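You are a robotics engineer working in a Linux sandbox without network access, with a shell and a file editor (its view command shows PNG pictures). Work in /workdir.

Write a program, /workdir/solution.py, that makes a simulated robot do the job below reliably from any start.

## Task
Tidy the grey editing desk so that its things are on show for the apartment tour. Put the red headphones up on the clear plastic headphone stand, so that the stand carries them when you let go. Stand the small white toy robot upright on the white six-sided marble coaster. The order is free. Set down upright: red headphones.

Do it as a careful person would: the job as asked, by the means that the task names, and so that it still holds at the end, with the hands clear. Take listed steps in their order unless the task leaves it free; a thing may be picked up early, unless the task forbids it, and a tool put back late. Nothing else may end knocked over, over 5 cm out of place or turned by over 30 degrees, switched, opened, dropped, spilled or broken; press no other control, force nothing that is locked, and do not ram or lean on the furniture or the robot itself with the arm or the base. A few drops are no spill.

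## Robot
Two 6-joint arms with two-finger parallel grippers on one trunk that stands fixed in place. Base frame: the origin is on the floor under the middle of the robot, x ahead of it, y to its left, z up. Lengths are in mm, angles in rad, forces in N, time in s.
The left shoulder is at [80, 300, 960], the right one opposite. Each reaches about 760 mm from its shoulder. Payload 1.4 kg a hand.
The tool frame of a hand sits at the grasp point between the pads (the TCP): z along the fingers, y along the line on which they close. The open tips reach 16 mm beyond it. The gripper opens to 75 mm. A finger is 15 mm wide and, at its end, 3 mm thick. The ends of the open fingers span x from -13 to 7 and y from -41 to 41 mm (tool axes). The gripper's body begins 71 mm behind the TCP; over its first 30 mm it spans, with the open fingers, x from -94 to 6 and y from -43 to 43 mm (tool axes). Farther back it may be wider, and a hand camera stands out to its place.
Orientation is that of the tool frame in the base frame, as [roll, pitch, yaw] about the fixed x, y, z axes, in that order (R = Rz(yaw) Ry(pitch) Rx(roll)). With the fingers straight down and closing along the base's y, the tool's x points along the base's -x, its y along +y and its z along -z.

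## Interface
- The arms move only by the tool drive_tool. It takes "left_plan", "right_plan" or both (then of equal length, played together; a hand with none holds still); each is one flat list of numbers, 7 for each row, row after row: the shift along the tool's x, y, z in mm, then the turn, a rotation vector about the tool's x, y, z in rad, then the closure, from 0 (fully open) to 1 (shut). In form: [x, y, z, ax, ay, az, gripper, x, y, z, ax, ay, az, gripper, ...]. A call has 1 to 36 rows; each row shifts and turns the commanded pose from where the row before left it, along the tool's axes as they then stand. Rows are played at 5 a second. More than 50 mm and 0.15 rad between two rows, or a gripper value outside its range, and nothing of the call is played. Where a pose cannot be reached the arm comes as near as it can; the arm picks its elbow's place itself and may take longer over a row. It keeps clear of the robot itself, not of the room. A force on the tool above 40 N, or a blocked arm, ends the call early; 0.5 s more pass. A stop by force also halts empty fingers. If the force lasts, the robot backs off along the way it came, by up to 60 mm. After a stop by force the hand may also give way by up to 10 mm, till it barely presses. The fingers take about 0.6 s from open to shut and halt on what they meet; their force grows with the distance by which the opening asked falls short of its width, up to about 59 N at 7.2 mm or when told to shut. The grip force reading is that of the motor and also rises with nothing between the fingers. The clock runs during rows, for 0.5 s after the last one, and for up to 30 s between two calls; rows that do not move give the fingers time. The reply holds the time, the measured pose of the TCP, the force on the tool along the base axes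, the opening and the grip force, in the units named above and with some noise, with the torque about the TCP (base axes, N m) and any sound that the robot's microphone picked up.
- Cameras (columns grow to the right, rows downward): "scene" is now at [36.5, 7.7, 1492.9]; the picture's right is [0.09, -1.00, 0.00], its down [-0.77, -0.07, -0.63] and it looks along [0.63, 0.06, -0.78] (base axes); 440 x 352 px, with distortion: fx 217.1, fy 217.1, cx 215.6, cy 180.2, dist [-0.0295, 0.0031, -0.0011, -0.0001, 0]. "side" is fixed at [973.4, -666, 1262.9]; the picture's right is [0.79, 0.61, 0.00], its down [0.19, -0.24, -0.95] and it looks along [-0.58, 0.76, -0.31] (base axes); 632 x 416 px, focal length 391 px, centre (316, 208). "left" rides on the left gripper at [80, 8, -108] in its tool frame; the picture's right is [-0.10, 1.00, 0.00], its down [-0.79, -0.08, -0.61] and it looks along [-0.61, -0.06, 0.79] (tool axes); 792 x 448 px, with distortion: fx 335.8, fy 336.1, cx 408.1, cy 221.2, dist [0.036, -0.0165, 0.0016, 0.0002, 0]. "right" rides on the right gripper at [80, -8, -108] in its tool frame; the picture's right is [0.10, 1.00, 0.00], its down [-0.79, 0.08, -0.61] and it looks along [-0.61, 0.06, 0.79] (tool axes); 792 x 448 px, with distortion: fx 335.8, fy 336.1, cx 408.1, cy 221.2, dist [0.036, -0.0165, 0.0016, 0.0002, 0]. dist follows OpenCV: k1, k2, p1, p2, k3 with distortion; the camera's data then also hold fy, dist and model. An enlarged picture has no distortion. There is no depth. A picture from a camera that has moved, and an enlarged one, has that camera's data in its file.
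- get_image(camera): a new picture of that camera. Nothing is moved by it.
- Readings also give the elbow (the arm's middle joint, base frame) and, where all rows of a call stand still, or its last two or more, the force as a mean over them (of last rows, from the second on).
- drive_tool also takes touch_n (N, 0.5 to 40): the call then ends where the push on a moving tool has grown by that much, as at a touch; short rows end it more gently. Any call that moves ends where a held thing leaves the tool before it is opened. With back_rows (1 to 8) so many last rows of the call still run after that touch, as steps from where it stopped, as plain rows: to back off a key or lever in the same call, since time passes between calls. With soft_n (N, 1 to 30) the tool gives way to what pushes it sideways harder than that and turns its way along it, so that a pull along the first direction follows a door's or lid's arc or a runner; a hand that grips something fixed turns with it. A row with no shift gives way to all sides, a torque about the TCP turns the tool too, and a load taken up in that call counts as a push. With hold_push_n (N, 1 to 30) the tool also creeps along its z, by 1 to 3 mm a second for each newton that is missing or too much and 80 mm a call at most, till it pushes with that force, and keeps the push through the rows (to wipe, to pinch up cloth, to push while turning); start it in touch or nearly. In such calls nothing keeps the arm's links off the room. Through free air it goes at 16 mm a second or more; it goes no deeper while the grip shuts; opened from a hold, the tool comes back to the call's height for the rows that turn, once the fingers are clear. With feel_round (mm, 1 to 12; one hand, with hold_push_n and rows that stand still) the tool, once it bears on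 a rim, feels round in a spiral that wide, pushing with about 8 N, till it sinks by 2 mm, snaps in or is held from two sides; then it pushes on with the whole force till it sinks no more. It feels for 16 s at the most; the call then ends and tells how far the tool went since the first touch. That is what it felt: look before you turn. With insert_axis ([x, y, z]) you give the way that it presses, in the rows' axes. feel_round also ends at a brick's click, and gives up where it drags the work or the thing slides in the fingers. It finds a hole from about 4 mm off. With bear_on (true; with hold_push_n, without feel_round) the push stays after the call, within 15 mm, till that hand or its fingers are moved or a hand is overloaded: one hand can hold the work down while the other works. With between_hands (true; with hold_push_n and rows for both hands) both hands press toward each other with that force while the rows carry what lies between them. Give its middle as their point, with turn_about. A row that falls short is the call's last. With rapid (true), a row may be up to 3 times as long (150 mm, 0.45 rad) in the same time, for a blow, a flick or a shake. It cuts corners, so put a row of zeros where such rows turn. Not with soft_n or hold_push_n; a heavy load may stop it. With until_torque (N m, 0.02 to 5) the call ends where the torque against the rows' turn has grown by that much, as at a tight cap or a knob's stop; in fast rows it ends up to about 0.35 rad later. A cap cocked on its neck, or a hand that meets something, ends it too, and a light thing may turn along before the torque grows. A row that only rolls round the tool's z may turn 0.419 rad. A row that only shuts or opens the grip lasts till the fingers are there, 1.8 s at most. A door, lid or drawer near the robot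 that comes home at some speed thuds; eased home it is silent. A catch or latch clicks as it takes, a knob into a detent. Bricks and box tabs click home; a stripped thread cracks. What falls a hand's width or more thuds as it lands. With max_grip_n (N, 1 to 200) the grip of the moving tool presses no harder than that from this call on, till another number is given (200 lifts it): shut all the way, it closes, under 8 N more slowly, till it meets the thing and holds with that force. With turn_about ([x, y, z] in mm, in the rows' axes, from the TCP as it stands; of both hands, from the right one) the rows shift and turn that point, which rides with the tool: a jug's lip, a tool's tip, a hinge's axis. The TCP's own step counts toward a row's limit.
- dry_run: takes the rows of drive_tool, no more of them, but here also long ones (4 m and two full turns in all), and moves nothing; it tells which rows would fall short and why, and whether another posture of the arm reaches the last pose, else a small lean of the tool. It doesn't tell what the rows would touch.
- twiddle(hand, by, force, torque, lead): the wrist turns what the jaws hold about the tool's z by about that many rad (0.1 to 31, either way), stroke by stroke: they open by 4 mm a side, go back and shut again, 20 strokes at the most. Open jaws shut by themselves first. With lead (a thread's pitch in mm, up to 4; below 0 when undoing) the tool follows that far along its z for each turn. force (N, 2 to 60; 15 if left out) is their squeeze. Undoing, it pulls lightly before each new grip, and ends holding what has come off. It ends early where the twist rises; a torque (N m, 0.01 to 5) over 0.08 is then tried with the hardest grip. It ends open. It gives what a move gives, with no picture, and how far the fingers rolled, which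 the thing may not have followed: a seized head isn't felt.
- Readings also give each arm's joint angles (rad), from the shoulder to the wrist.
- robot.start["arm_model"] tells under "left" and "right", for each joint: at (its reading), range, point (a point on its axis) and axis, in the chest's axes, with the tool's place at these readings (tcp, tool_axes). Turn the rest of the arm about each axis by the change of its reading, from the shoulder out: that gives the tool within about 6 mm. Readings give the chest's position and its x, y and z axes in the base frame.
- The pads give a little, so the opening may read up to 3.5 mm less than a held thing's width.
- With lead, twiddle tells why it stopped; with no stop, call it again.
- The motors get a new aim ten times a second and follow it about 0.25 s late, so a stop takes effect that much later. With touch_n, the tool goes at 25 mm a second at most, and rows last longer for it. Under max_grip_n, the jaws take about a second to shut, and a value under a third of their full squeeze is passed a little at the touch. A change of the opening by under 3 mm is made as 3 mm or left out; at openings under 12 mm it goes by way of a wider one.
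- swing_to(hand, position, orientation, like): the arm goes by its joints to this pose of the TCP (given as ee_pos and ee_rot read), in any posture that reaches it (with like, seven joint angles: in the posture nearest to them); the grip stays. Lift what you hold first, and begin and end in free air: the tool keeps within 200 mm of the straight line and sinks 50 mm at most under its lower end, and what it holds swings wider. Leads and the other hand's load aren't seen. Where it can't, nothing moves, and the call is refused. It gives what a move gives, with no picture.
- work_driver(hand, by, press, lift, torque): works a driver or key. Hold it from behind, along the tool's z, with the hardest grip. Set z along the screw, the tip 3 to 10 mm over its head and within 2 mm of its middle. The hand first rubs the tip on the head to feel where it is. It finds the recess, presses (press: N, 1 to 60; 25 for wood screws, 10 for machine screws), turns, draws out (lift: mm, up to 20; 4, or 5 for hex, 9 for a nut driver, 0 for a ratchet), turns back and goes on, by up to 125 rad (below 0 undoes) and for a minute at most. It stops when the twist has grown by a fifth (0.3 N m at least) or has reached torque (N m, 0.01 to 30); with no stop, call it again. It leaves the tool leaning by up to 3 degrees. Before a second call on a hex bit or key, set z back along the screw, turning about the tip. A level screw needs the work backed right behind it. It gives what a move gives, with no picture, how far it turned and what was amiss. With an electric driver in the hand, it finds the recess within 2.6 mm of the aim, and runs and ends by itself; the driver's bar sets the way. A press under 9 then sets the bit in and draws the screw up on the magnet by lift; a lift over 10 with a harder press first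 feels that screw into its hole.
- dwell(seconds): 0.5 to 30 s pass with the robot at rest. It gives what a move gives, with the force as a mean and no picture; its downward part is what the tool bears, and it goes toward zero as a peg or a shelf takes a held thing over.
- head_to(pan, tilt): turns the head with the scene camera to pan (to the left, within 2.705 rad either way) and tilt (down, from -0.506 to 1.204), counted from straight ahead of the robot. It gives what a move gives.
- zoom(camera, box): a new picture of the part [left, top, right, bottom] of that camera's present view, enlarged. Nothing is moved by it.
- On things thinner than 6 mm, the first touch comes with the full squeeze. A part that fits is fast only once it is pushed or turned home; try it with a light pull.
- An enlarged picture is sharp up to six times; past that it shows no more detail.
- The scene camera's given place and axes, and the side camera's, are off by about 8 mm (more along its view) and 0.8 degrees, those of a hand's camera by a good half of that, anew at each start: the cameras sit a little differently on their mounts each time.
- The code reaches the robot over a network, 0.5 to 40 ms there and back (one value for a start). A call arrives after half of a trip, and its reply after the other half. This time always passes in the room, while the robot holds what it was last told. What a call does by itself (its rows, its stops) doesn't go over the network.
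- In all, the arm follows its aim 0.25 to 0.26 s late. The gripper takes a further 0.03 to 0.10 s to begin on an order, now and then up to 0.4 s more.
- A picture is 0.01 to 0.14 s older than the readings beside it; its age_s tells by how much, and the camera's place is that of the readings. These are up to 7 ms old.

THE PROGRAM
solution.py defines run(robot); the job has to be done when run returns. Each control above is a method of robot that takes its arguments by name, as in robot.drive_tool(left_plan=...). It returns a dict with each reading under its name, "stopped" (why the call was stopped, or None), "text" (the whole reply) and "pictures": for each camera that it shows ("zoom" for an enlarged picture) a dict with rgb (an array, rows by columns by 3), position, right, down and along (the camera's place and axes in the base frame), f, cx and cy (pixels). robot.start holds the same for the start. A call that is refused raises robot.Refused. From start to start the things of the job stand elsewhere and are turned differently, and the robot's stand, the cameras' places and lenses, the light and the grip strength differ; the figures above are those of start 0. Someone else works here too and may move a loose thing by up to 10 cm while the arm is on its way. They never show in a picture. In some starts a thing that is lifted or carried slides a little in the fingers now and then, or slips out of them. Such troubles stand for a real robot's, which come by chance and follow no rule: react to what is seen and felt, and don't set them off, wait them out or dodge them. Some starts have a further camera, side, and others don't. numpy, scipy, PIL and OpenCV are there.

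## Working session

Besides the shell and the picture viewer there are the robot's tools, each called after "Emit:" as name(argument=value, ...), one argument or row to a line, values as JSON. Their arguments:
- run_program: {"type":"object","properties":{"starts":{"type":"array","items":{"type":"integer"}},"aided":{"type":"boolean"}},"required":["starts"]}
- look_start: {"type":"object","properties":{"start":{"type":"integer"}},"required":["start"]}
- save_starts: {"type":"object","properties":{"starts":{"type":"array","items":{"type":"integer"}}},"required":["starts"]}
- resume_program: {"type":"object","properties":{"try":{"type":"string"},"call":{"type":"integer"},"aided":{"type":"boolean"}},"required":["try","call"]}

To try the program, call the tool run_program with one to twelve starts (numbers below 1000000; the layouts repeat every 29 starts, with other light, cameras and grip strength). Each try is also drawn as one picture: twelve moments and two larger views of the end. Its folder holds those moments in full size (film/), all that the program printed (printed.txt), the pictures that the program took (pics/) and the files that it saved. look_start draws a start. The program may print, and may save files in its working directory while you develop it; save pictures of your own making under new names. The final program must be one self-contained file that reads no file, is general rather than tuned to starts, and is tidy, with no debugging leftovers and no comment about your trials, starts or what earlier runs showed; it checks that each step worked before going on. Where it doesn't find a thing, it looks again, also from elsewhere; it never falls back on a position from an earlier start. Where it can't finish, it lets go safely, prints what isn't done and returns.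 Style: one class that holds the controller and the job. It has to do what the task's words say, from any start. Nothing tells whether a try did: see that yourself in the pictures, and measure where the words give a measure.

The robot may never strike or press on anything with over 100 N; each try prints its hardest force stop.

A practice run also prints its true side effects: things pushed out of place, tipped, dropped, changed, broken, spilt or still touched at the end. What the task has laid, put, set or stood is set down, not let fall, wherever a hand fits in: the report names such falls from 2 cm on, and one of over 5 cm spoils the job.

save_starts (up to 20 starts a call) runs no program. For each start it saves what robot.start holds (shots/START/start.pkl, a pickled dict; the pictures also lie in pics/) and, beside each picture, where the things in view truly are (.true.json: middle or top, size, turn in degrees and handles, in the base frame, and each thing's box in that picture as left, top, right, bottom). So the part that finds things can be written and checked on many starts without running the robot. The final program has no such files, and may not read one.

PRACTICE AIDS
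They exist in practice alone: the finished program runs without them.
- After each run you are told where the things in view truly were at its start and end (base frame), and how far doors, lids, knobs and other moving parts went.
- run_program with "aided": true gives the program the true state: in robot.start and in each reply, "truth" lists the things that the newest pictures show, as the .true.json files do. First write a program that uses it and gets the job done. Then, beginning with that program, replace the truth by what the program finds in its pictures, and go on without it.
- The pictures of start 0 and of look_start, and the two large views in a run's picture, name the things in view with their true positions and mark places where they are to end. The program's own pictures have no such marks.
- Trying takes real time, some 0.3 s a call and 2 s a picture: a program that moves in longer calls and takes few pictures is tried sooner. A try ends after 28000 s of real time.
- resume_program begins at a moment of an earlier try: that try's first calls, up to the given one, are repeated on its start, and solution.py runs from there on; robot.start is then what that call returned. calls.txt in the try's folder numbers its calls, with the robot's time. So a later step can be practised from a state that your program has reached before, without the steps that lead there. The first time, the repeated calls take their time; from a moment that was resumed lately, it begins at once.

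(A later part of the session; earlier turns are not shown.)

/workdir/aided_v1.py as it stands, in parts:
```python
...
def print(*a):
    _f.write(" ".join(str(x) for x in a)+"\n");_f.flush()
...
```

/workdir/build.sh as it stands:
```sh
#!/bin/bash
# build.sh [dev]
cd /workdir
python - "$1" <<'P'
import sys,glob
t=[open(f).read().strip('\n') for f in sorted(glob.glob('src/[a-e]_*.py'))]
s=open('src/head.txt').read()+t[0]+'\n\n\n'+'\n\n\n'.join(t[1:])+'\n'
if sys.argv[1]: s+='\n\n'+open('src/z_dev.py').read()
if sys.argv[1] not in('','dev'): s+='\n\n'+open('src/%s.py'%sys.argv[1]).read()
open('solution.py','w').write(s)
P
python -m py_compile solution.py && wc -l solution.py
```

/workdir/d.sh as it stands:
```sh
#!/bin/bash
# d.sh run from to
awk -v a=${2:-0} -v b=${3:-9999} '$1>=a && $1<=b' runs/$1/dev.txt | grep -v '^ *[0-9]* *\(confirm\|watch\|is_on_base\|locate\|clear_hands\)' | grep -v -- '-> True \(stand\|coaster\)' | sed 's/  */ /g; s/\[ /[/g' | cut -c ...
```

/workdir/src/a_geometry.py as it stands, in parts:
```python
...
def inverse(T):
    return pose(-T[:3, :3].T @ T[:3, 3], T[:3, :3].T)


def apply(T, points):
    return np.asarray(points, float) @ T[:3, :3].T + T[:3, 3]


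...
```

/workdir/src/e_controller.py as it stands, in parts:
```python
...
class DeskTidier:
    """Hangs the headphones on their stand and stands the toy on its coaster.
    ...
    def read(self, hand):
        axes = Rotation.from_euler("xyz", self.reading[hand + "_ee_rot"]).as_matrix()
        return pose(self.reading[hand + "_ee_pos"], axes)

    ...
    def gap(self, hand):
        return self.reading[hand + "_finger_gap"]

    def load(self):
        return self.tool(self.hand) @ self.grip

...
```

```bash
cd /workdir && ./d.sh 013_start20 74 100 170 | grep -v 'coaster'; ./d.sh 013_start6 21 29 170 | grep -v 'stand'
```

```text
 75 search toy 17 0.62 [707.3 146.4 944.3] yaw -91 tilt 1.3 TRUE [699. 140. 942.] yaw -92 tilt 1 0.2s
 75 -> 5.4
 76 drive left 6 t=73 [681.8 29. 985.4] F [-7.3, 3.9, -0.7] gap 52.6 load [687.3 28.7 957.3] yaw -104 tilt 2.2 TRUE [679. 23. 955.] yaw -104 tilt 3 
 78 search toy 17 0.62 [687.4 28.2 957.6] yaw -106 tilt 2.7 TRUE [679. 23. 955.] yaw -104 tilt 3 0.2s
 78 -> 5.1
 79 drive left 7 t=75 [656.1 -79.5 935.5] F [-10.7, 8.1, 0.3] gap 52.6 load [661.2 -81.3 907.6] yaw -119 tilt 2.5 TRUE [653. -86. 903.] yaw -118 tilt 3 
 81 search toy 17 0.58 [661.8 -81.5 907.7] yaw -118 tilt 4.1 TRUE [653. -86. 903.] yaw -118 tilt 3 0.2s
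 81 -> 12.2
 82 drive left 5 t=77 [634.7 -165.9 890.4] F [-12.9, 9.4, 1.6] gap 52.6 load [639.2 -168.9 862.5] yaw -131 tilt 5.1 TRUE [631. -172. 856.] yaw -130 tilt 3 
 84 search toy 17 0.56 [638.9 -167.8 862.3] yaw -129 tilt 0.4 TRUE [631. -172. 856.] yaw -130 tilt 3 0.2s
 84 -> 12.3
 84 -> [635.6 -167.6 818.2] yaw -130 tilt 0.0
 84 set_down
 85 drive left 4 t=79 [631.9 -166.8 863.7] F [-0.1, 0.1, 2.2] gap 52.6 load [636.1 -168.9 835.6] yaw -130 tilt 0.4 TRUE [628. -173. 829.] yaw -130 tilt 2 
 87 search toy 17 0.58 [636.3 -170. 835.3] yaw -131 tilt 2.7 TRUE [628. -173. 829.] yaw -130 tilt 2 0.2s
 87 -> 7.3
 88 drive left 2 t=80 [629.6 -164.3 855.2] F [3.9, -3.0, -0.2] gap 52.6 load [634.7 -168.4 827. ] yaw -130 tilt 0.4 TRUE [627. -171. 821.] yaw -130 tilt 3 
 89 drive left 1 t=81 [629.5 -163.9 854.6] F [1.3, -0.5, -0.9] gap 52.6 load [634.5 -168.1 826.4] yaw -130 tilt 0.5 TRUE [627. -171. 820.] yaw -129 tilt 3 
 90 drive left 1 t=82 [630. -163.4 855.3] F [6.8, -5.2, -3.1] gap 52.6 load [635. -167.5 827.1] yaw -129 tilt 0.4 TRUE [627. -171. 820.] yaw -129 tilt 3 
 91 drive left 1 t=82 [629.1 -161.9 855.8] F [12.2, -9.3, -5.1] gap 52.6 load [634.2 -165.9 827.6] yaw -129 tilt 0.5 TRUE [626. -169. 820.] yaw -129 tilt 3 
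 93 search toy 17 0.58 [634.6 -165.6 827.8] yaw -130 tilt 0.2 TRUE [626. -169. 820.] yaw -129 tilt 3 0.2s
 93 -> 1.4
 93 lower 818.215363422977
 94 drive left 1 t=83 [629.3 -161.9 854.8] F [0.7, -0.3, -0.9] gap 52.6 load [634.8 -165.6 826.8] yaw -129 tilt 0.2 TRUE [626. -169. 820.] yaw -129 tilt 3 
 95 drive left 1 t=84 [629.8 -162.9 857.7] F [0.3, 0.8, 0.5] gap 52.6 load [635.6 -166.8 829.8] yaw -129 tilt 0.7 TRUE [627. -170. 824.] yaw -129 tilt 4 
 96 drive left 1 t=85 [630.1 -162.9 856.4] F [-4.7, 4.6, 2.1] gap 52.6 load [635.9 -166.8 828.5] yaw -129 tilt 0.7 TRUE [627. -170. 822.] yaw -129 tilt 4 
 97 drive left 1 t=86 [630.6 -163.6 854.5] F [-2.5, 3.5, 2.3] gap 52.6 load [636.6 -167.7 826.6] yaw -129 tilt 1.3 TRUE [628. -171. 821.] yaw -129 tilt 4 
 98 drive left 1 t=86 [631.7 -164.6 853.9] F [-6.5, 5.4, 3.7] gap 52.6 load [638. -169. 826.1] yaw -129 tilt 2.1 TRUE [630. -172. 821.] yaw -128 tilt 5 
100 search toy 17 0.56 [638. -169.1 826.2] yaw -129 tilt 2.3 TRUE [630. -172. 821.] yaw -128 tilt 5 0.2s
100 -> 1.2
100 -> True off [-9.8 8.4 7.4]
100 let_go
 21 drive right 4 t=23 [403.3 -76.7 784.1] F [-2.1, -1.0, 0.9] gap 31.5 
 21 draw_clear
 22 drive right 4 t=24 [396.6 -86.2 794.1] F [-0.5, -0.8, -4.8] gap 31.2 load [429. 5.3 799.9] yaw 42 tilt 100.5 TRUE [422. 19. 797.] yaw 42 tilt 100 
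 23 drive right 3 t=25 [405.2 -81. 811.7] F [-1.5, -1.1, -5.3] gap 31.2 load [436.9 10.5 820.2] yaw 42 tilt 99.8 TRUE [430. 23. 816.] yaw 42 tilt 99 
 23 carry
 24 search headphones 17 0.76 [441.1 9.7 816.6] yaw 41 tilt 99.2 TRUE [430. 23. 816.] yaw 42 tilt 99 0.4s
 24 -> 11.3
 25 drive right 7 t=28 [493.1 -174.6 867.1] F [11.3, 4.7, -2.4] gap 31.2 load [505.8 -77.8 868. ] yaw 56 tilt 74.8 TRUE [487. -61. 861.] yaw 58 tilt 76 
 26 search headphones 17 0.74 [498.5 -74.5 862.1] yaw 58 tilt 76.0 TRUE [487. -62. 861.] yaw 58 tilt 76 0.4s
 26 -> 11.3
 27 drive right 7 t=30 [551.3 -257.9 903.6] F [6.0, 0.8, -2.6] gap 31.2 load [542.4 -160.5 881.3] yaw 73 tilt 51.8 TRUE [529. -143. 875.] yaw 75 tilt 53 
 28 search headphones 17 0.78 [540. -155.9 876.3] yaw 75 tilt 53.2 TRUE [529. -143. 875.] yaw 75 tilt 53 0.4s
 28 -> 5.7
 29 drive right 7 t=33 [593.7 -328.9 937.9] F [3.0, 0.7, -1.2] gap 31.2 load [579. -232.6 895.5] yaw 90 tilt 28.0 TRUE [568. -216. 889.] yaw 91 tilt 28 
```

```bash
cd /workdir && python - <<'P'
import pickle,numpy as np
for n in (1,10,14):
    L=pickle.load(open(f'runs/007_start{n}/log.pkl','rb'))
    print('start',n)
    prev=None
    for i,(c,k,r,p) in enumerate(L,1):
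        if c!='drive_tool':continue
        h='left' if 'left_plan' in k else 'right'
        if k[h+'_plan'][-1]<0.9:continue
        ex=[l for l in r['text'].split('\n') if l.startswith(('stopped','heard'))]
        t=[(x['centre'],x['yaw'],x['tilt']) for x in r.get('truth',[]) if x['name']==('toy robot' if h=='left' else 'red headphones')]
        cur=(round(r[h+'_finger_gap']),)
        if ex or cur!=prev: print(' ',i,r['time_s'],h,r[h+'_ee_pos'],r[h+'_finger_gap'],r[h+'_grasp_force'],k.get('max_grip_n'),t,[e[:70] for e in ex])
        prev=cur
P
```

```text
start 1
  17 14.3 right [432.0, -26.4, 785.2] 30.7 51.3 None [([478.0, 58.0, 794.0], 31.0, 101)] []
  58 49.8 left [703.1, 207.8, 943.5] 52.6 31.0 30 [([709.0, 206.0, 917.0], -93.0, 0)] []
  61 53.6 left [583.1, 111.1, 956.6] 52.3 30.3 None [([586.0, 119.0, 906.0], -124.0, 28)] []
start 10
  16 13.4 right [398.4, -62.5, 785.2] 31.2 56.0 None [([431.0, 27.0, 794.0], 40.0, 101)] []
  19 16.1 right [410.2, -82.6, 860.9] 0.0 42.5 None [([449.0, -1.0, 798.0], 45.0, 97)] ['stopped in row 4 (right hand): the held thing left the tool; the comma']
  33 33.5 left [668.9, 172.7, 946.9] 52.4 26.5 30 [([674.0, 170.0, 917.0], -93.0, 0)] []
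start 14
  16 13.4 right [398.5, -62.4, 785.3] 30.8 59.7 None [([432.0, 25.0, 794.0], 39.0, 101)] []
  57 47.5 left [669.3, 172.7, 946.1] 53.0 29.1 30 [([674.0, 173.0, 917.0], -93.0, 0)] []
  60 51.7 left [574.9, 97.3, 967.6] 6.6 0.0 None [([624.0, 106.0, 879.0], -105.0, 86)] ['stopped in row 6 (left hand): the held thing left the tool; the comman']
```

```bash
cd /workdir && cat > src/inject.py <<'P'
# ======== fault injection (development only)
import zlib
_WHAT, _ROWS, _STOP = "toy", (1, 16), False
_call2 = DeskTidier.call
_st = {"rows": 0, "at": None}
def call2(self, control, **k):
    if _st["at"] is None:
        rng = np.random.default_rng(zlib.crc32(self.robot.start["text"].encode())); _st["at"] = int(rng.integers(*_ROWS))
    if control == "drive_tool" and self.held == _WHAT and _st["rows"] >= 0:
        key = self.hand + "_plan"; rows = np.array(k[key]).reshape(-1, 7)
        i = _st["at"] + 7 - _st["rows"]; _st["rows"] += len(rows)
        if i < len(rows):
            rows[max(i, 0):max(i, 0) + 3, 6] = 1 - (self.gap(self.hand) + 6) / 75
            rows = np.r_[rows[:max(i, 0) + 3], [[0, 0, 0, 0, 0, 0, rows[max(i, 0), 6]]] * 2, [[0, 0, 0, 0, 0, 0, 1]] * 3]
            _st["rows"] = -1; at = self.load()[:3, 3]
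            r = _call2(self, control, **{key: rows.ravel().tolist()})
            self.aim[self.hand] = self.read(self.hand); at = self.load()[:3, 3]
            _call2(self, "get_image", camera="scene")
            print("INJECTED at", apply(inverse(self.room), at), "->", apply(inverse(self.room), _truth[_WHAT]["centre"]), _truth[_WHAT]["tilt"])
            if _STOP: raise KeyboardInterrupt
            return dict(r, stopped="the held thing left the tool", text="the held thing left the tool") if self.gap(self.hand) < 25 else r
    return _call2(self, control, **k)
DeskTidier.call = call2
P
cat > src/droptest.py <<'P'
# drop the toy only, several heights
exec(%r)
_STOP = True
BASES = {"toy": "coaster", "headphones": "stand"}
_run = run
def run(robot):
    try: _run(robot)
    except KeyboardInterrupt: pass
P
python - <<'P'
t=open('/workdir/src/droptest.py').read()
open('/workdir/src/droptest.py','w').write(t%open('/workdir/src/inject.py').read())
P
./build.sh droptest
```

```text
1340 solution.py
```

Emit:
run_program(
  starts=[2,6,7,11,12,15],
  aided=true,
)

```text
start 2: the program ran to its end; ended at 33 s after 30 calls; force stops 0; side effects: toy robot tipped; toy robot was dropped, not set down; picture: runs/014_start2/film.png
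truly, at the start (base frame, mm): red headphones middle [425.0, 28.0, 794.0], turned 45.0 degrees; headphone stand middle [751.0, -223.0, 880.0], turned -1.0 degrees; toy robot middle [674.0, 172.0, 917.0], turned -93.0 degrees; marble coaster middle [648.0, -78.0, 765.0], turned 26.0 degrees; wide video plug middle [273.0, 416.0, 764.0], turned -148.0 degrees; left monitor power button middle [562.0, 442.0, 936.0], slid to -0.0 (shut 0.0, open 2.0); charging cable middle [580.0, 306.0, 763.0]; left monitor middle [356.0, 580.0, 935.0], turned -26.0 degrees; left monitor screen middle [347.0, 563.0, 1080.0], turned to -0.0 degrees (shut -2.0, open 18.0); right desk drawer middle [560.0, -45.0, 683.0], slid to 0.0 (shut 0.0, open 180.0); right monitor middle [744.0, 192.0, 935.0], turned -66.0 degrees; right monitor screen middle [726.0, 186.0, 1080.0], turned to -0.0 degrees (shut -2.0, open 18.0); left white drawer middle [192.0, 637.0, 792.0], slid to 0.0 (shut 0.0, open 180.0); card reader middle [192.0, 656.0, 868.0], turned -57.0 degrees; printer power button middle [794.0, -391.0, 777.0], slid to -0.0 (shut 0.0, open 2.0); right white drawer middle [759.0, 70.0, 792.0], slid to 0.0 (shut 0.0, open 180.0)
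truly, at the end (base frame, mm): red headphones middle [425.0, 28.0, 794.0], turned 45.0 degrees; headphone stand middle [751.0, -223.0, 880.0], turned -1.0 degrees; toy robot middle [663.0, -241.0, 788.0], turned -5.0 degrees; marble coaster middle [648.0, -78.0, 765.0], turned 26.0 degrees; right monitor screen middle [726.0, 186.0, 1080.0], turned to -0.1 degrees (shut -2.0, open 18.0); right white drawer middle [759.0, 70.0, 792.0], slid to 0.0 (shut 0.0, open 180.0); right monitor middle [744.0, 192.0, 935.0], turned -66.0 degrees; hard drive middle [882.0, 30.0, 868.0], turned -53.0 degrees; pen middle [816.0, 82.0, 780.0], turned -46.0 degrees; right desk drawer middle [560.0, -45.0, 683.0], slid to 0.0 (shut 0.0, open 180.0); charging cable middle [580.0, 306.0, 763.0]
truly, parts that move: left monitor power button slides from 0 (shut) to 2 (open) mm: -0 at the start, -0 to -0 on the way, -0 at the end; left monitor screen turns from -2 (shut) to 18 (open) degrees: -0 at the start, -0 to -0 on the way, -0 at the end; right desk drawer slides from 0 (shut) to 180 (open) mm: 0 at the start, 0 to 0 on the way, 0 at the end; right monitor screen turns from -2 (shut) to 18 (open) degrees: -0 at the start, -0.1 to -0 on the way, -0.1 at the end; left white drawer slides from 0 (shut) to 180 (open) mm: 0 at the start, 0 to 0 on the way, 0 at the end; printer power button slides from 0 (shut) to 2 (open) mm: -0 at the start, -0 to -0 on the way, -0 at the end; right white drawer slides from 0 (shut) to 180 (open) mm: 0 at the start, 0 to 0 on the way, 0 at the end; right monitor power button slides from 0 (shut) to 2 (open) mm: -0 at the start, -0 to -0 on the way, -0 at the end
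INJECTED at [455.5 448.9 984.5] -> [618.6 310.5 788. ] 86
calls 30 cpu 9

start 6: the program ran to its end; ended at 34 s after 31 calls; force stops 0; side effects: toy robot tipped; toy robot was dropped, not set down; picture: runs/014_start6/film.png
truly, at the start (base frame, mm): red headphones middle [425.0, 28.0, 794.0], turned 45.0 degrees; headphone stand middle [690.0, -279.0, 880.0], turned -18.0 degrees; toy robot middle [674.0, 172.0, 917.0], turned -93.0 degrees; marble coaster middle [643.0, -89.0, 765.0], turned 140.0 degrees; wide video plug middle [273.0, 416.0, 764.0], turned -148.0 degrees; charging cable middle [580.0, 306.0, 763.0]; left monitor middle [356.0, 580.0, 935.0], turned -26.0 degrees; memory stick middle [208.0, 530.0, 864.0], turned -41.0 degrees; left monitor screen middle [347.0, 563.0, 1080.0], turned to -0.0 degrees (shut -2.0, open 18.0); right desk drawer middle [560.0, -45.0, 683.0], slid to 0.0 (shut 0.0, open 180.0); right monitor middle [744.0, 192.0, 935.0], turned -66.0 degrees; right monitor screen middle [726.0, 186.0, 1080.0], turned to -0.0 degrees (shut -2.0, open 18.0); left white drawer middle [192.0, 637.0, 792.0], slid to 0.0 (shut 0.0, open 180.0); right white drawer middle [759.0, 70.0, 792.0], slid to 0.0 (shut 0.0, open 180.0)
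truly, at the end (base frame, mm): red headphones middle [425.0, 28.0, 794.0], turned 45.0 degrees; headphone stand middle [690.0, -279.0, 880.0], turned -18.0 degrees; toy robot middle [727.0, 129.0, 888.0], turned -41.0 degrees; marble coaster middle [643.0, -89.0, 765.0], turned 140.0 degrees; right monitor power button middle [813.0, -45.0, 936.0], slid to -0.0 (shut 0.0, open 2.0); right monitor screen middle [726.0, 186.0, 1080.0], turned to -0.1 degrees (shut -2.0, open 18.0); right monitor middle [744.0, 192.0, 935.0], turned -66.0 degrees; right white drawer middle [759.0, 70.0, 792.0], slid to 0.0 (shut 0.0, open 180.0); hard drive middle [882.0, 30.0, 868.0], turned -53.0 degrees; pen middle [816.0, 82.0, 780.0], turned -46.0 degrees; right desk drawer middle [560.0, -45.0, 683.0], slid to 0.0 (shut 0.0, open 180.0); charging cable middle [580.0, 306.0, 763.0]
truly, parts that move: left monitor screen turns from -2 (shut) to 18 (open) degrees: -0 at the start, -0 to -0 on the way, -0 at the end; right desk drawer slides from 0 (shut) to 180 (open) mm: 0 at the start, 0 to 0 on the way, 0 at the end; right monitor screen turns from -2 (shut) to 18 (open) degrees: -0 at the start, -0.1 to -0 on the way, -0.1 at the end; left white drawer slides from 0 (shut) to 180 (open) mm: 0 at the start, 0 to 0 on the way, 0 at the end; right white drawer slides from 0 (shut) to 180 (open) mm: 0 at the start, 0 to 0 on the way, 0 at the end; left monitor power button slides from 0 (shut) to 2 (open) mm: -0 at the start, -0 to -0 on the way, -0 at the end; right monitor power button slides from 0 (shut) to 2 (open) mm: -0 at the start, -0 to -0 on the way, -0 at the end
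INJECTED at [443.5 463.8 976.8] -> [402.8 609.5 888. ] 85
calls 31 cpu 9

start 7: the program ran to its end; ended at 32 s after 27 calls; force stops 0; side effects: toy robot tipped; toy robot was dropped, not set down; toy robot was let fall 6 cm into its place; picture: runs/014_start7/film.png
truly, at the start (base frame, mm): red headphones middle [425.0, 28.0, 794.0], turned 45.0 degrees; headphone stand middle [734.0, -180.0, 880.0], turned -131.0 degrees; toy robot middle [674.0, 172.0, 917.0], turned -93.0 degrees; marble coaster middle [571.0, -121.0, 765.0], turned -101.0 degrees; wide video plug middle [273.0, 416.0, 764.0], turned -148.0 degrees; left monitor middle [356.0, 580.0, 935.0], turned -26.0 degrees; memory stick middle [208.0, 530.0, 864.0], turned -41.0 degrees; left monitor screen middle [347.0, 563.0, 1080.0], turned to -0.0 degrees (shut -2.0, open 18.0); right desk drawer middle [560.0, -45.0, 683.0], slid to 0.0 (shut 0.0, open 180.0); right monitor middle [744.0, 192.0, 935.0], turned -66.0 degrees; right monitor screen middle [726.0, 186.0, 1080.0], turned to -0.0 degrees (shut -2.0, open 18.0); left white drawer middle [192.0, 637.0, 792.0], slid to 0.0 (shut 0.0, open 180.0); card reader middle [192.0, 656.0, 868.0], turned -57.0 degrees; plug adapter middle [122.0, 631.0, 863.0], turned -20.0 degrees; right white drawer middle [759.0, 70.0, 792.0], slid to 0.0 (shut 0.0, open 180.0)
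truly, at the end (base frame, mm): red headphones middle [425.0, 28.0, 794.0], turned 45.0 degrees; headphone stand middle [734.0, -180.0, 880.0], turned -131.0 degrees; toy robot middle [748.0, 36.0, 879.0], turned -145.0 degrees; marble coaster middle [571.0, -121.0, 765.0], turned -101.0 degrees; right monitor screen middle [726.0, 186.0, 1080.0], turned to -0.1 degrees (shut -2.0, open 18.0); right monitor middle [744.0, 192.0, 935.0], turned -66.0 degrees; right monitor power button middle [813.0, -45.0, 936.0], slid to -0.0 (shut 0.0, open 2.0); right white drawer middle [759.0, 70.0, 792.0], slid to 0.0 (shut 0.0, open 180.0); pen middle [816.0, 82.0, 780.0], turned -46.0 degrees; hard drive middle [882.0, 30.0, 868.0], turned -53.0 degrees; right desk drawer middle [560.0, -45.0, 683.0], slid to 0.0 (shut 0.0, open 180.0); charging cable middle [580.0, 306.0, 763.0]
truly, parts that move: left monitor screen turns from -2 (shut) to 18 (open) degrees: -0 at the start, -0 to -0 on the way, -0 at the end; right desk drawer slides from 0 (shut) to 180 (open) mm: 0 at the start, 0 to 0 on the way, 0 at the end; right monitor screen turns from -2 (shut) to 18 (open) degrees: -0 at the start, -0.1 to -0 on the way, -0.1 at the end; left white drawer slides from 0 (shut) to 180 (open) mm: 0 at the start, 0 to 0 on the way, 0 at the end; right white drawer slides from 0 (shut) to 180 (open) mm: 0 at the start, 0 to 0 on the way, 0 at the end; left monitor power button slides from 0 (shut) to 2 (open) mm: -0 at the start, -0 to -0 on the way, -0 at the end; right monitor power button slides from 0 (shut) to 2 (open) mm: -0 at the start, -0 to -0 on the way, -0 at the end
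INJECTED at [405.  498.  959.4] -> [507.7 556.5 879. ] 86
calls 27 cpu 9

start 11: the program ran to its end; ended at 34 s after 30 calls; force stops 0; side effects: toy robot tipped; toy robot was dropped, not set down; toy robot was let fall 15 cm into its place; picture: runs/014_start11/film.png
truly, at the start (base frame, mm): red headphones middle [460.0, 63.0, 794.0], turned 45.0 degrees; headphone stand middle [744.0, -250.0, 880.0], turned 101.0 degrees; toy robot middle [709.0, 207.0, 917.0], turned -93.0 degrees; marble coaster middle [619.0, -107.0, 765.0], turned -34.0 degrees; wide video plug middle [308.0, 451.0, 764.0], turned -148.0 degrees; charging cable middle [616.0, 341.0, 763.0]; memory stick middle [244.0, 565.0, 864.0], turned -41.0 degrees; left monitor middle [392.0, 615.0, 935.0], turned -26.0 degrees; left monitor screen middle [383.0, 599.0, 1080.0], turned to -0.0 degrees (shut -2.0, open 18.0); left desk drawer middle [139.0, 447.0, 683.0], slid to 0.0 (shut 0.0, open 300.0); right monitor middle [779.0, 228.0, 935.0], turned -66.0 degrees; right desk drawer middle [595.0, -9.0, 683.0], slid to 0.0 (shut 0.0, open 180.0); right monitor screen middle [762.0, 221.0, 1080.0], turned to -0.0 degrees (shut -2.0, open 18.0); left white drawer middle [228.0, 672.0, 792.0], slid to 0.0 (shut 0.0, open 180.0); card reader middle [228.0, 692.0, 868.0], turned -57.0 degrees; printer print button middle [805.0, -380.0, 777.0], slid to -0.0 (shut 0.0, open 2.0)
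truly, at the end (base frame, mm): red headphones middle [460.0, 64.0, 794.0], turned 45.0 degrees; headphone stand middle [744.0, -250.0, 880.0], turned 101.0 degrees; toy robot middle [598.0, 40.0, 786.0], turned -7.0 degrees; marble coaster middle [619.0, -107.0, 765.0], turned -34.0 degrees; right white drawer middle [795.0, 106.0, 792.0], slid to 0.0 (shut 0.0, open 180.0); right monitor screen middle [762.0, 221.0, 1080.0], turned to -0.1 degrees (shut -2.0, open 18.0); right desk drawer middle [595.0, -9.0, 683.0], slid to 0.0 (shut 0.0, open 180.0); right monitor middle [779.0, 228.0, 935.0], turned -66.0 degrees; hard drive middle [917.0, 66.0, 868.0], turned -53.0 degrees; pen middle [852.0, 117.0, 780.0], turned -46.0 degrees; charging cable middle [616.0, 341.0, 763.0]; printer power button middle [829.0, -356.0, 777.0], slid to -0.0 (shut 0.0, open 2.0); printer print button middle [805.0, -380.0, 777.0], slid to -0.0 (shut 0.0, open 2.0)
truly, parts that move: left monitor screen turns from -2 (shut) to 18 (open) degrees: -0 at the start, -0 to -0 on the way, -0 at the end; left desk drawer slides from 0 (shut) to 300 (open) mm: 0 at the start, 0 to 0 on the way, 0 at the end; right desk drawer slides from 0 (shut) to 180 (open) mm: 0 at the start, 0 to 0 on the way, 0 at the end; right monitor screen turns from -2 (shut) to 18 (open) degrees: -0 at the start, -0.1 to -0 on the way, -0.1 at the end; left white drawer slides from 0 (shut) to 180 (open) mm: 0 at the start, 0 to 0 on the way, 0 at the end; printer print button slides from 0 (shut) to 2 (open) mm: -0 at the start, -0 to -0 on the way, -0 at the end; printer power button slides from 0 (shut) to 2 (open) mm: -0 at the start, -0 to -0 on the way, -0 at the end; left monitor power button slides from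 0 (shut) to 2 (open) mm: -0 at the start, -0 to -0 on the way, -0 at the end
INJECTED at [463.4 404.9 936.7] -> [384.  408.7 786. ] 89
calls 30 cpu 9

start 12: the program ran to its end; ended at 33 s after 30 calls; force stops 0; side effects: toy robot tipped; toy robot was dropped, not set down; toy robot was let fall 6 cm into its place; picture: runs/014_start12/film.png
truly, at the start (base frame, mm): red headphones middle [425.0, 28.0, 794.0], turned 45.0 degrees; headphone stand middle [757.0, -217.0, 880.0], turned -36.0 degrees; toy robot middle [674.0, 172.0, 917.0], turned -93.0 degrees; marble coaster middle [571.0, -125.0, 765.0], turned -7.0 degrees; wide video plug middle [273.0, 416.0, 764.0], turned -148.0 degrees; left monitor middle [356.0, 580.0, 935.0], turned -26.0 degrees; memory stick middle [208.0, 530.0, 864.0], turned -41.0 degrees; left monitor screen middle [347.0, 563.0, 1080.0], turned to -0.0 degrees (shut -2.0, open 18.0); right desk drawer middle [560.0, -45.0, 683.0], slid to 0.0 (shut 0.0, open 180.0); right monitor middle [744.0, 192.0, 935.0], turned -66.0 degrees; left desk drawer middle [104.0, 411.0, 683.0], slid to 0.0 (shut 0.0, open 300.0); right monitor screen middle [726.0, 186.0, 1080.0], turned to -0.0 degrees (shut -2.0, open 18.0); left white drawer middle [192.0, 637.0, 792.0], slid to 0.0 (shut 0.0, open 180.0); card reader middle [192.0, 656.0, 868.0], turned -57.0 degrees; printer power button middle [794.0, -391.0, 777.0], slid to -0.0 (shut 0.0, open 2.0); plug adapter middle [122.0, 631.0, 863.0], turned -20.0 degrees
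truly, at the end (base frame, mm): red headphones middle [425.0, 28.0, 794.0], turned 45.0 degrees; headphone stand middle [757.0, -217.0, 880.0], turned -36.0 degrees; toy robot middle [740.0, 76.0, 883.0], turned 85.0 degrees; marble coaster middle [571.0, -125.0, 765.0], turned -7.0 degrees; right monitor screen middle [726.0, 186.0, 1080.0], turned to -0.1 degrees (shut -2.0, open 18.0); right white drawer middle [759.0, 70.0, 792.0], slid to 0.0 (shut 0.0, open 180.0); right monitor middle [744.0, 192.0, 935.0], turned -66.0 degrees; hard drive middle [882.0, 30.0, 868.0], turned -53.0 degrees; pen middle [816.0, 82.0, 780.0], turned -46.0 degrees; right desk drawer middle [560.0, -45.0, 683.0], slid to 0.0 (shut 0.0, open 180.0); charging cable middle [580.0, 306.0, 763.0]
truly, parts that move: left monitor screen turns from -2 (shut) to 18 (open) degrees: -0 at the start, -0 to -0 on the way, -0 at the end; right desk drawer slides from 0 (shut) to 180 (open) mm: 0 at the start, 0 to 0 on the way, 0 at the end; left desk drawer slides from 0 (shut) to 300 (open) mm: 0 at the start, 0 to 0 on the way, 0 at the end; right monitor screen turns from -2 (shut) to 18 (open) degrees: -0 at the start, -0.1 to -0 on the way, -0.1 at the end; left white drawer slides from 0 (shut) to 180 (open) mm: 0 at the start, 0 to 0 on the way, 0 at the end; printer power button slides from 0 (shut) to 2 (open) mm: -0 at the start, -0 to -0 on the way, -0 at the end; left monitor power button slides from 0 (shut) to 2 (open) mm: -0 at the start, -0 to -0 on the way, -0 at the end; right white drawer slides from 0 (shut) to 180 (open) mm: 0 at the start, 0 to 0 on the way, 0 at the end
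INJECTED at [433.  444.9 954.2] -> [457.7 588.  883. ] 88
calls 30 cpu 9

start 15: the program ran to its end; ended at 36 s after 34 calls; force stops 0; side effects: toy robot tipped; toy robot was dropped, not set down; toy robot was let fall 10 cm into its place; picture: runs/014_start15/film.png
truly, at the start (base frame, mm): red headphones middle [460.0, 63.0, 794.0], turned 45.0 degrees; headphone stand middle [733.0, -235.0, 880.0], turned 45.0 degrees; toy robot middle [709.0, 207.0, 917.0], turned -93.0 degrees; marble coaster middle [652.0, -95.0, 765.0], turned -134.0 degrees; wide video plug middle [308.0, 451.0, 764.0], turned -148.0 degrees; charging cable middle [616.0, 341.0, 763.0]; memory stick middle [244.0, 565.0, 864.0], turned -41.0 degrees; left monitor middle [392.0, 615.0, 935.0], turned -26.0 degrees; left monitor screen middle [383.0, 599.0, 1080.0], turned to -0.0 degrees (shut -2.0, open 18.0); left desk drawer middle [139.0, 447.0, 683.0], slid to 0.0 (shut 0.0, open 300.0); right monitor middle [779.0, 228.0, 935.0], turned -66.0 degrees; right desk drawer middle [595.0, -9.0, 683.0], slid to 0.0 (shut 0.0, open 180.0); left white drawer middle [228.0, 672.0, 792.0], slid to 0.0 (shut 0.0, open 180.0); right monitor screen middle [762.0, 221.0, 1080.0], turned to -0.0 degrees (shut -2.0, open 18.0); card reader middle [228.0, 692.0, 868.0], turned -57.0 degrees; printer print button middle [805.0, -380.0, 777.0], slid to -0.0 (shut 0.0, open 2.0)
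truly, at the end (base frame, mm): red headphones middle [458.0, 64.0, 794.0], turned 45.0 degrees; headphone stand middle [733.0, -235.0, 880.0], turned 45.0 degrees; toy robot middle [662.0, 34.0, 779.0], turned 49.0 degrees; marble coaster middle [652.0, -95.0, 765.0], turned -134.0 degrees; right monitor power button middle [848.0, -10.0, 936.0], slid to -0.0 (shut 0.0, open 2.0); right desk drawer middle [595.0, -9.0, 683.0], slid to 0.0 (shut 0.0, open 180.0); right white drawer middle [795.0, 106.0, 792.0], slid to -0.0 (shut 0.0, open 180.0); hard drive middle [917.0, 66.0, 868.0], turned -53.0 degrees; pen middle [852.0, 117.0, 780.0], turned -46.0 degrees; printer power button middle [829.0, -356.0, 777.0], slid to -0.0 (shut 0.0, open 2.0); right monitor middle [779.0, 228.0, 935.0], turned -66.0 degrees; printer print button middle [805.0, -380.0, 777.0], slid to -0.0 (shut 0.0, open 2.0); right monitor screen middle [762.0, 221.0, 1080.0], turned to -0.1 degrees (shut -2.0, open 18.0)
truly, parts that move: left monitor screen turns from -2 (shut) to 18 (open) degrees: -0 at the start, -0 to -0 on the way, -0 at the end; left desk drawer slides from 0 (shut) to 300 (open) mm: 0 at the start, 0 to 0 on the way, 0 at the end; right desk drawer slides from 0 (shut) to 180 (open) mm: 0 at the start, 0 to 0 on the way, 0 at the end; left white drawer slides from 0 (shut) to 180 (open) mm: 0 at the start, 0 to 0 on the way, 0 at the end; right monitor screen turns from -2 (shut) to 18 (open) degrees: -0 at the start, -0.1 to -0 on the way, -0.1 at the end; printer print button slides from 0 (shut) to 2 (open) mm: -0 at the start, -0 to -0 on the way, -0 at the end; left monitor power button slides from 0 (shut) to 2 (open) mm: -0 at the start, -0 to -0 on the way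, -0 at the end; right white drawer slides from 0 (shut) to 180 (open) mm: 0 at the start, 0 to 0 on the way, -0 at the end
INJECTED at [531.7 346.1 870.2] -> [437.2 434.7 779. ] 86
calls 34 cpu 9
```

```bash
cd /workdir; ls; ls src; cat build.sh; wc -l src/*; cat src/head.txt; cat src/a_geometry.py
```

```text
__pycache__
aided_v1.py
build.sh
bundle.py
d.sh
data.py
dev.py
ed.py
fingers.pkl
kin.py
lay.py
mc.py
mc2.py
mock.py
mont.py
phones.pkl
pics
room.pkl
runs
shapes_dev.py
shots
show.py
solution.py
src
stand.pkl
start0
summ.py
summ2.py
t1.py
t2.py
t3.py
t4.py
t5.py
t6.py
tl.py
toy.pkl
util.py
v
a_geometry.py
b_shapes.py
c_vision.py
d_arm.py
droptest.py
e_controller.py
head.txt
inject.py
z_dev.py
#!/bin/bash
# build.sh [dev]
cd /workdir
python - "$1" <<'P'
import sys,glob
t=[open(f).read().strip('\n') for f in sorted(glob.glob('src/[a-e]_*.py'))]
s=open('src/head.txt').read()+t[0]+'\n\n\n'+'\n\n\n'.join(t[1:])+'\n'
if sys.argv[1]: s+='\n\n'+open('src/z_dev.py').read()
if sys.argv[1] not in('','dev'): s+='\n\n'+open('src/%s.py'%sys.argv[1]).read()
open('solution.py','w').write(s)
P
python -m py_compile solution.py && wc -l solution.py
  122 src/a_geometry.py
   90 src/b_shapes.py
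  208 src/c_vision.py
  152 src/d_arm.py
    8 src/droptest.py
  686 src/e_controller.py
    5 src/head.txt
   23 src/inject.py
   57 src/z_dev.py
 1351 total
"""Hangs the red headphones on the clear stand and stands the toy robot on the marble coaster.

Things are found by fitting the edges of simple shapes to the camera pictures. Grasps and routes are
planned with the arms' kinematics, and each step is checked by sight or feel before the next begins.
Lengths are in mm."""
import contextlib
import itertools
import math

import cv2
import numpy as np
from scipy.spatial import ConvexHull
from scipy.spatial.transform import Rotation

X, Y, Z = np.eye(3)


# ---------------------------------------------------------------- poses

def turn(axis, degrees):
    return Rotation.from_rotvec(np.radians(degrees) * np.asarray(axis, float)).as_matrix()


def pose(place=(0, 0, 0), axes=np.eye(3)):
    T = np.eye(4)
    T[:3, :3], T[:3, 3] = axes, place
    return T


def inverse(T):
    return pose(-T[:3, :3].T @ T[:3, 3], T[:3, :3].T)


def apply(T, points):
    return np.asarray(points, float) @ T[:3, :3].T + T[:3, 3]


def shifted(T, by):
    return pose(T[:3, 3] + by, T[:3, :3])


def difference(A, B):
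    """The shift (mm) and rotation vector (rad) that take pose B to pose A, in base axes."""
    return np.r_[A[:3, 3] - B[:3, 3], Rotation.from_matrix(A[:3, :3] @ B[:3, :3].T).as_rotvec()]


def moved(T, step):
    return pose(T[:3, 3] + step[:3], Rotation.from_rotvec(step[3:]).as_matrix() @ T[:3, :3])


def turned(T, axis, degrees, about):
    R = turn(axis, degrees)
    return pose(about - R @ about, R) @ T


def apart(A, B):
    """How far apart two poses are in mm, with a turn counted at arm's length."""
    step = difference(A, B)
    return max(np.linalg.norm(step[:3]), 260 * np.linalg.norm(step[3:]))


def between(A, B, share, pivot=np.eye(4)):
    """The pose that share of the way from A to B, on which a pivot riding on them goes straight."""
    return moved(A @ pivot, share * difference(B @ pivot, A @ pivot)) @ inverse(pivot)


def path_through(poses, pivot):
    path = [poses[0]]
    for A, B in zip(poses, poses[1:]):
        count = int(apart(A, B) / 18) + 1
        path += [between(A, B, k / count, pivot) for k in range(1, count + 1)]
    return path


def milestones(path):
    return np.cumsum([0] + [apart(A, B) + 1e-6 for A, B in zip(path, path[1:])])


def paced(path, speed):
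    """Poses along a path that ease in and out and are at most so many mm apart."""
    along = milestones(path)
    t = np.linspace(0, 1, int(1.35 * along[-1] / speed) + 2)[1:]
    marks = np.interp((t - 0.35 * np.sin(math.tau * t) / math.tau) * along[-1], along, range(len(path)))
    return [between(path[k], path[k + 1], mark - k)
            for mark, k in zip(marks, np.minimum(marks.astype(int), len(path) - 2))]


def heading(v):
    return np.degrees(np.arctan2(v[1], v[0]))


def tilt(T):
    return np.degrees(np.arccos(np.clip(T[2, 2], -1, 1)))


def pointing(azimuth, pitch):
    """Tool axes with the fingers pitched down by so many degrees and closing level."""
    return turn(Z, azimuth) @ turn(Y, 90 + pitch)


# ---------------------------------------------------------------- shapes
# A shape is a list of convex parts: (corners, face planes, look, group).

def part(points, look, group=None):
    points = np.asarray(points, float)
    planes = np.unique(ConvexHull(points).equations.round(3), axis=0)
    return points, planes, look, group or object()


def block(centre, size, rounding=0.0):
    """The corners of a box, with rounded edges if asked for."""
    signs = np.array([(i, j, k) for i in (-1, 1) for j in (-1, 1) for k in (-1, 1)])
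    corner = np.asarray(size) / 2 - rounding
    if rounding:
        ways = np.array([(i, j, k) for i in (0, 1) for j in (0, 1) for k in (0, 1)][1:])
        corner = corner + rounding * ways / np.linalg.norm(ways, axis=1)[:, None]
    return centre + (signs[:, None] * np.atleast_2d(corner)).reshape(-1, 3)


def ring(centre, a, b, count=16):
    """Points round an ellipse with the half axes a and b."""
    t = np.arange(count)[:, None] * 2 * np.pi / count
    return centre + np.cos(t) * a + np.sin(t) * b


def drum(start, end, a, b, count=16):
    return np.r_[ring(start, a, b, count), ring(end, a, b, count)]
```

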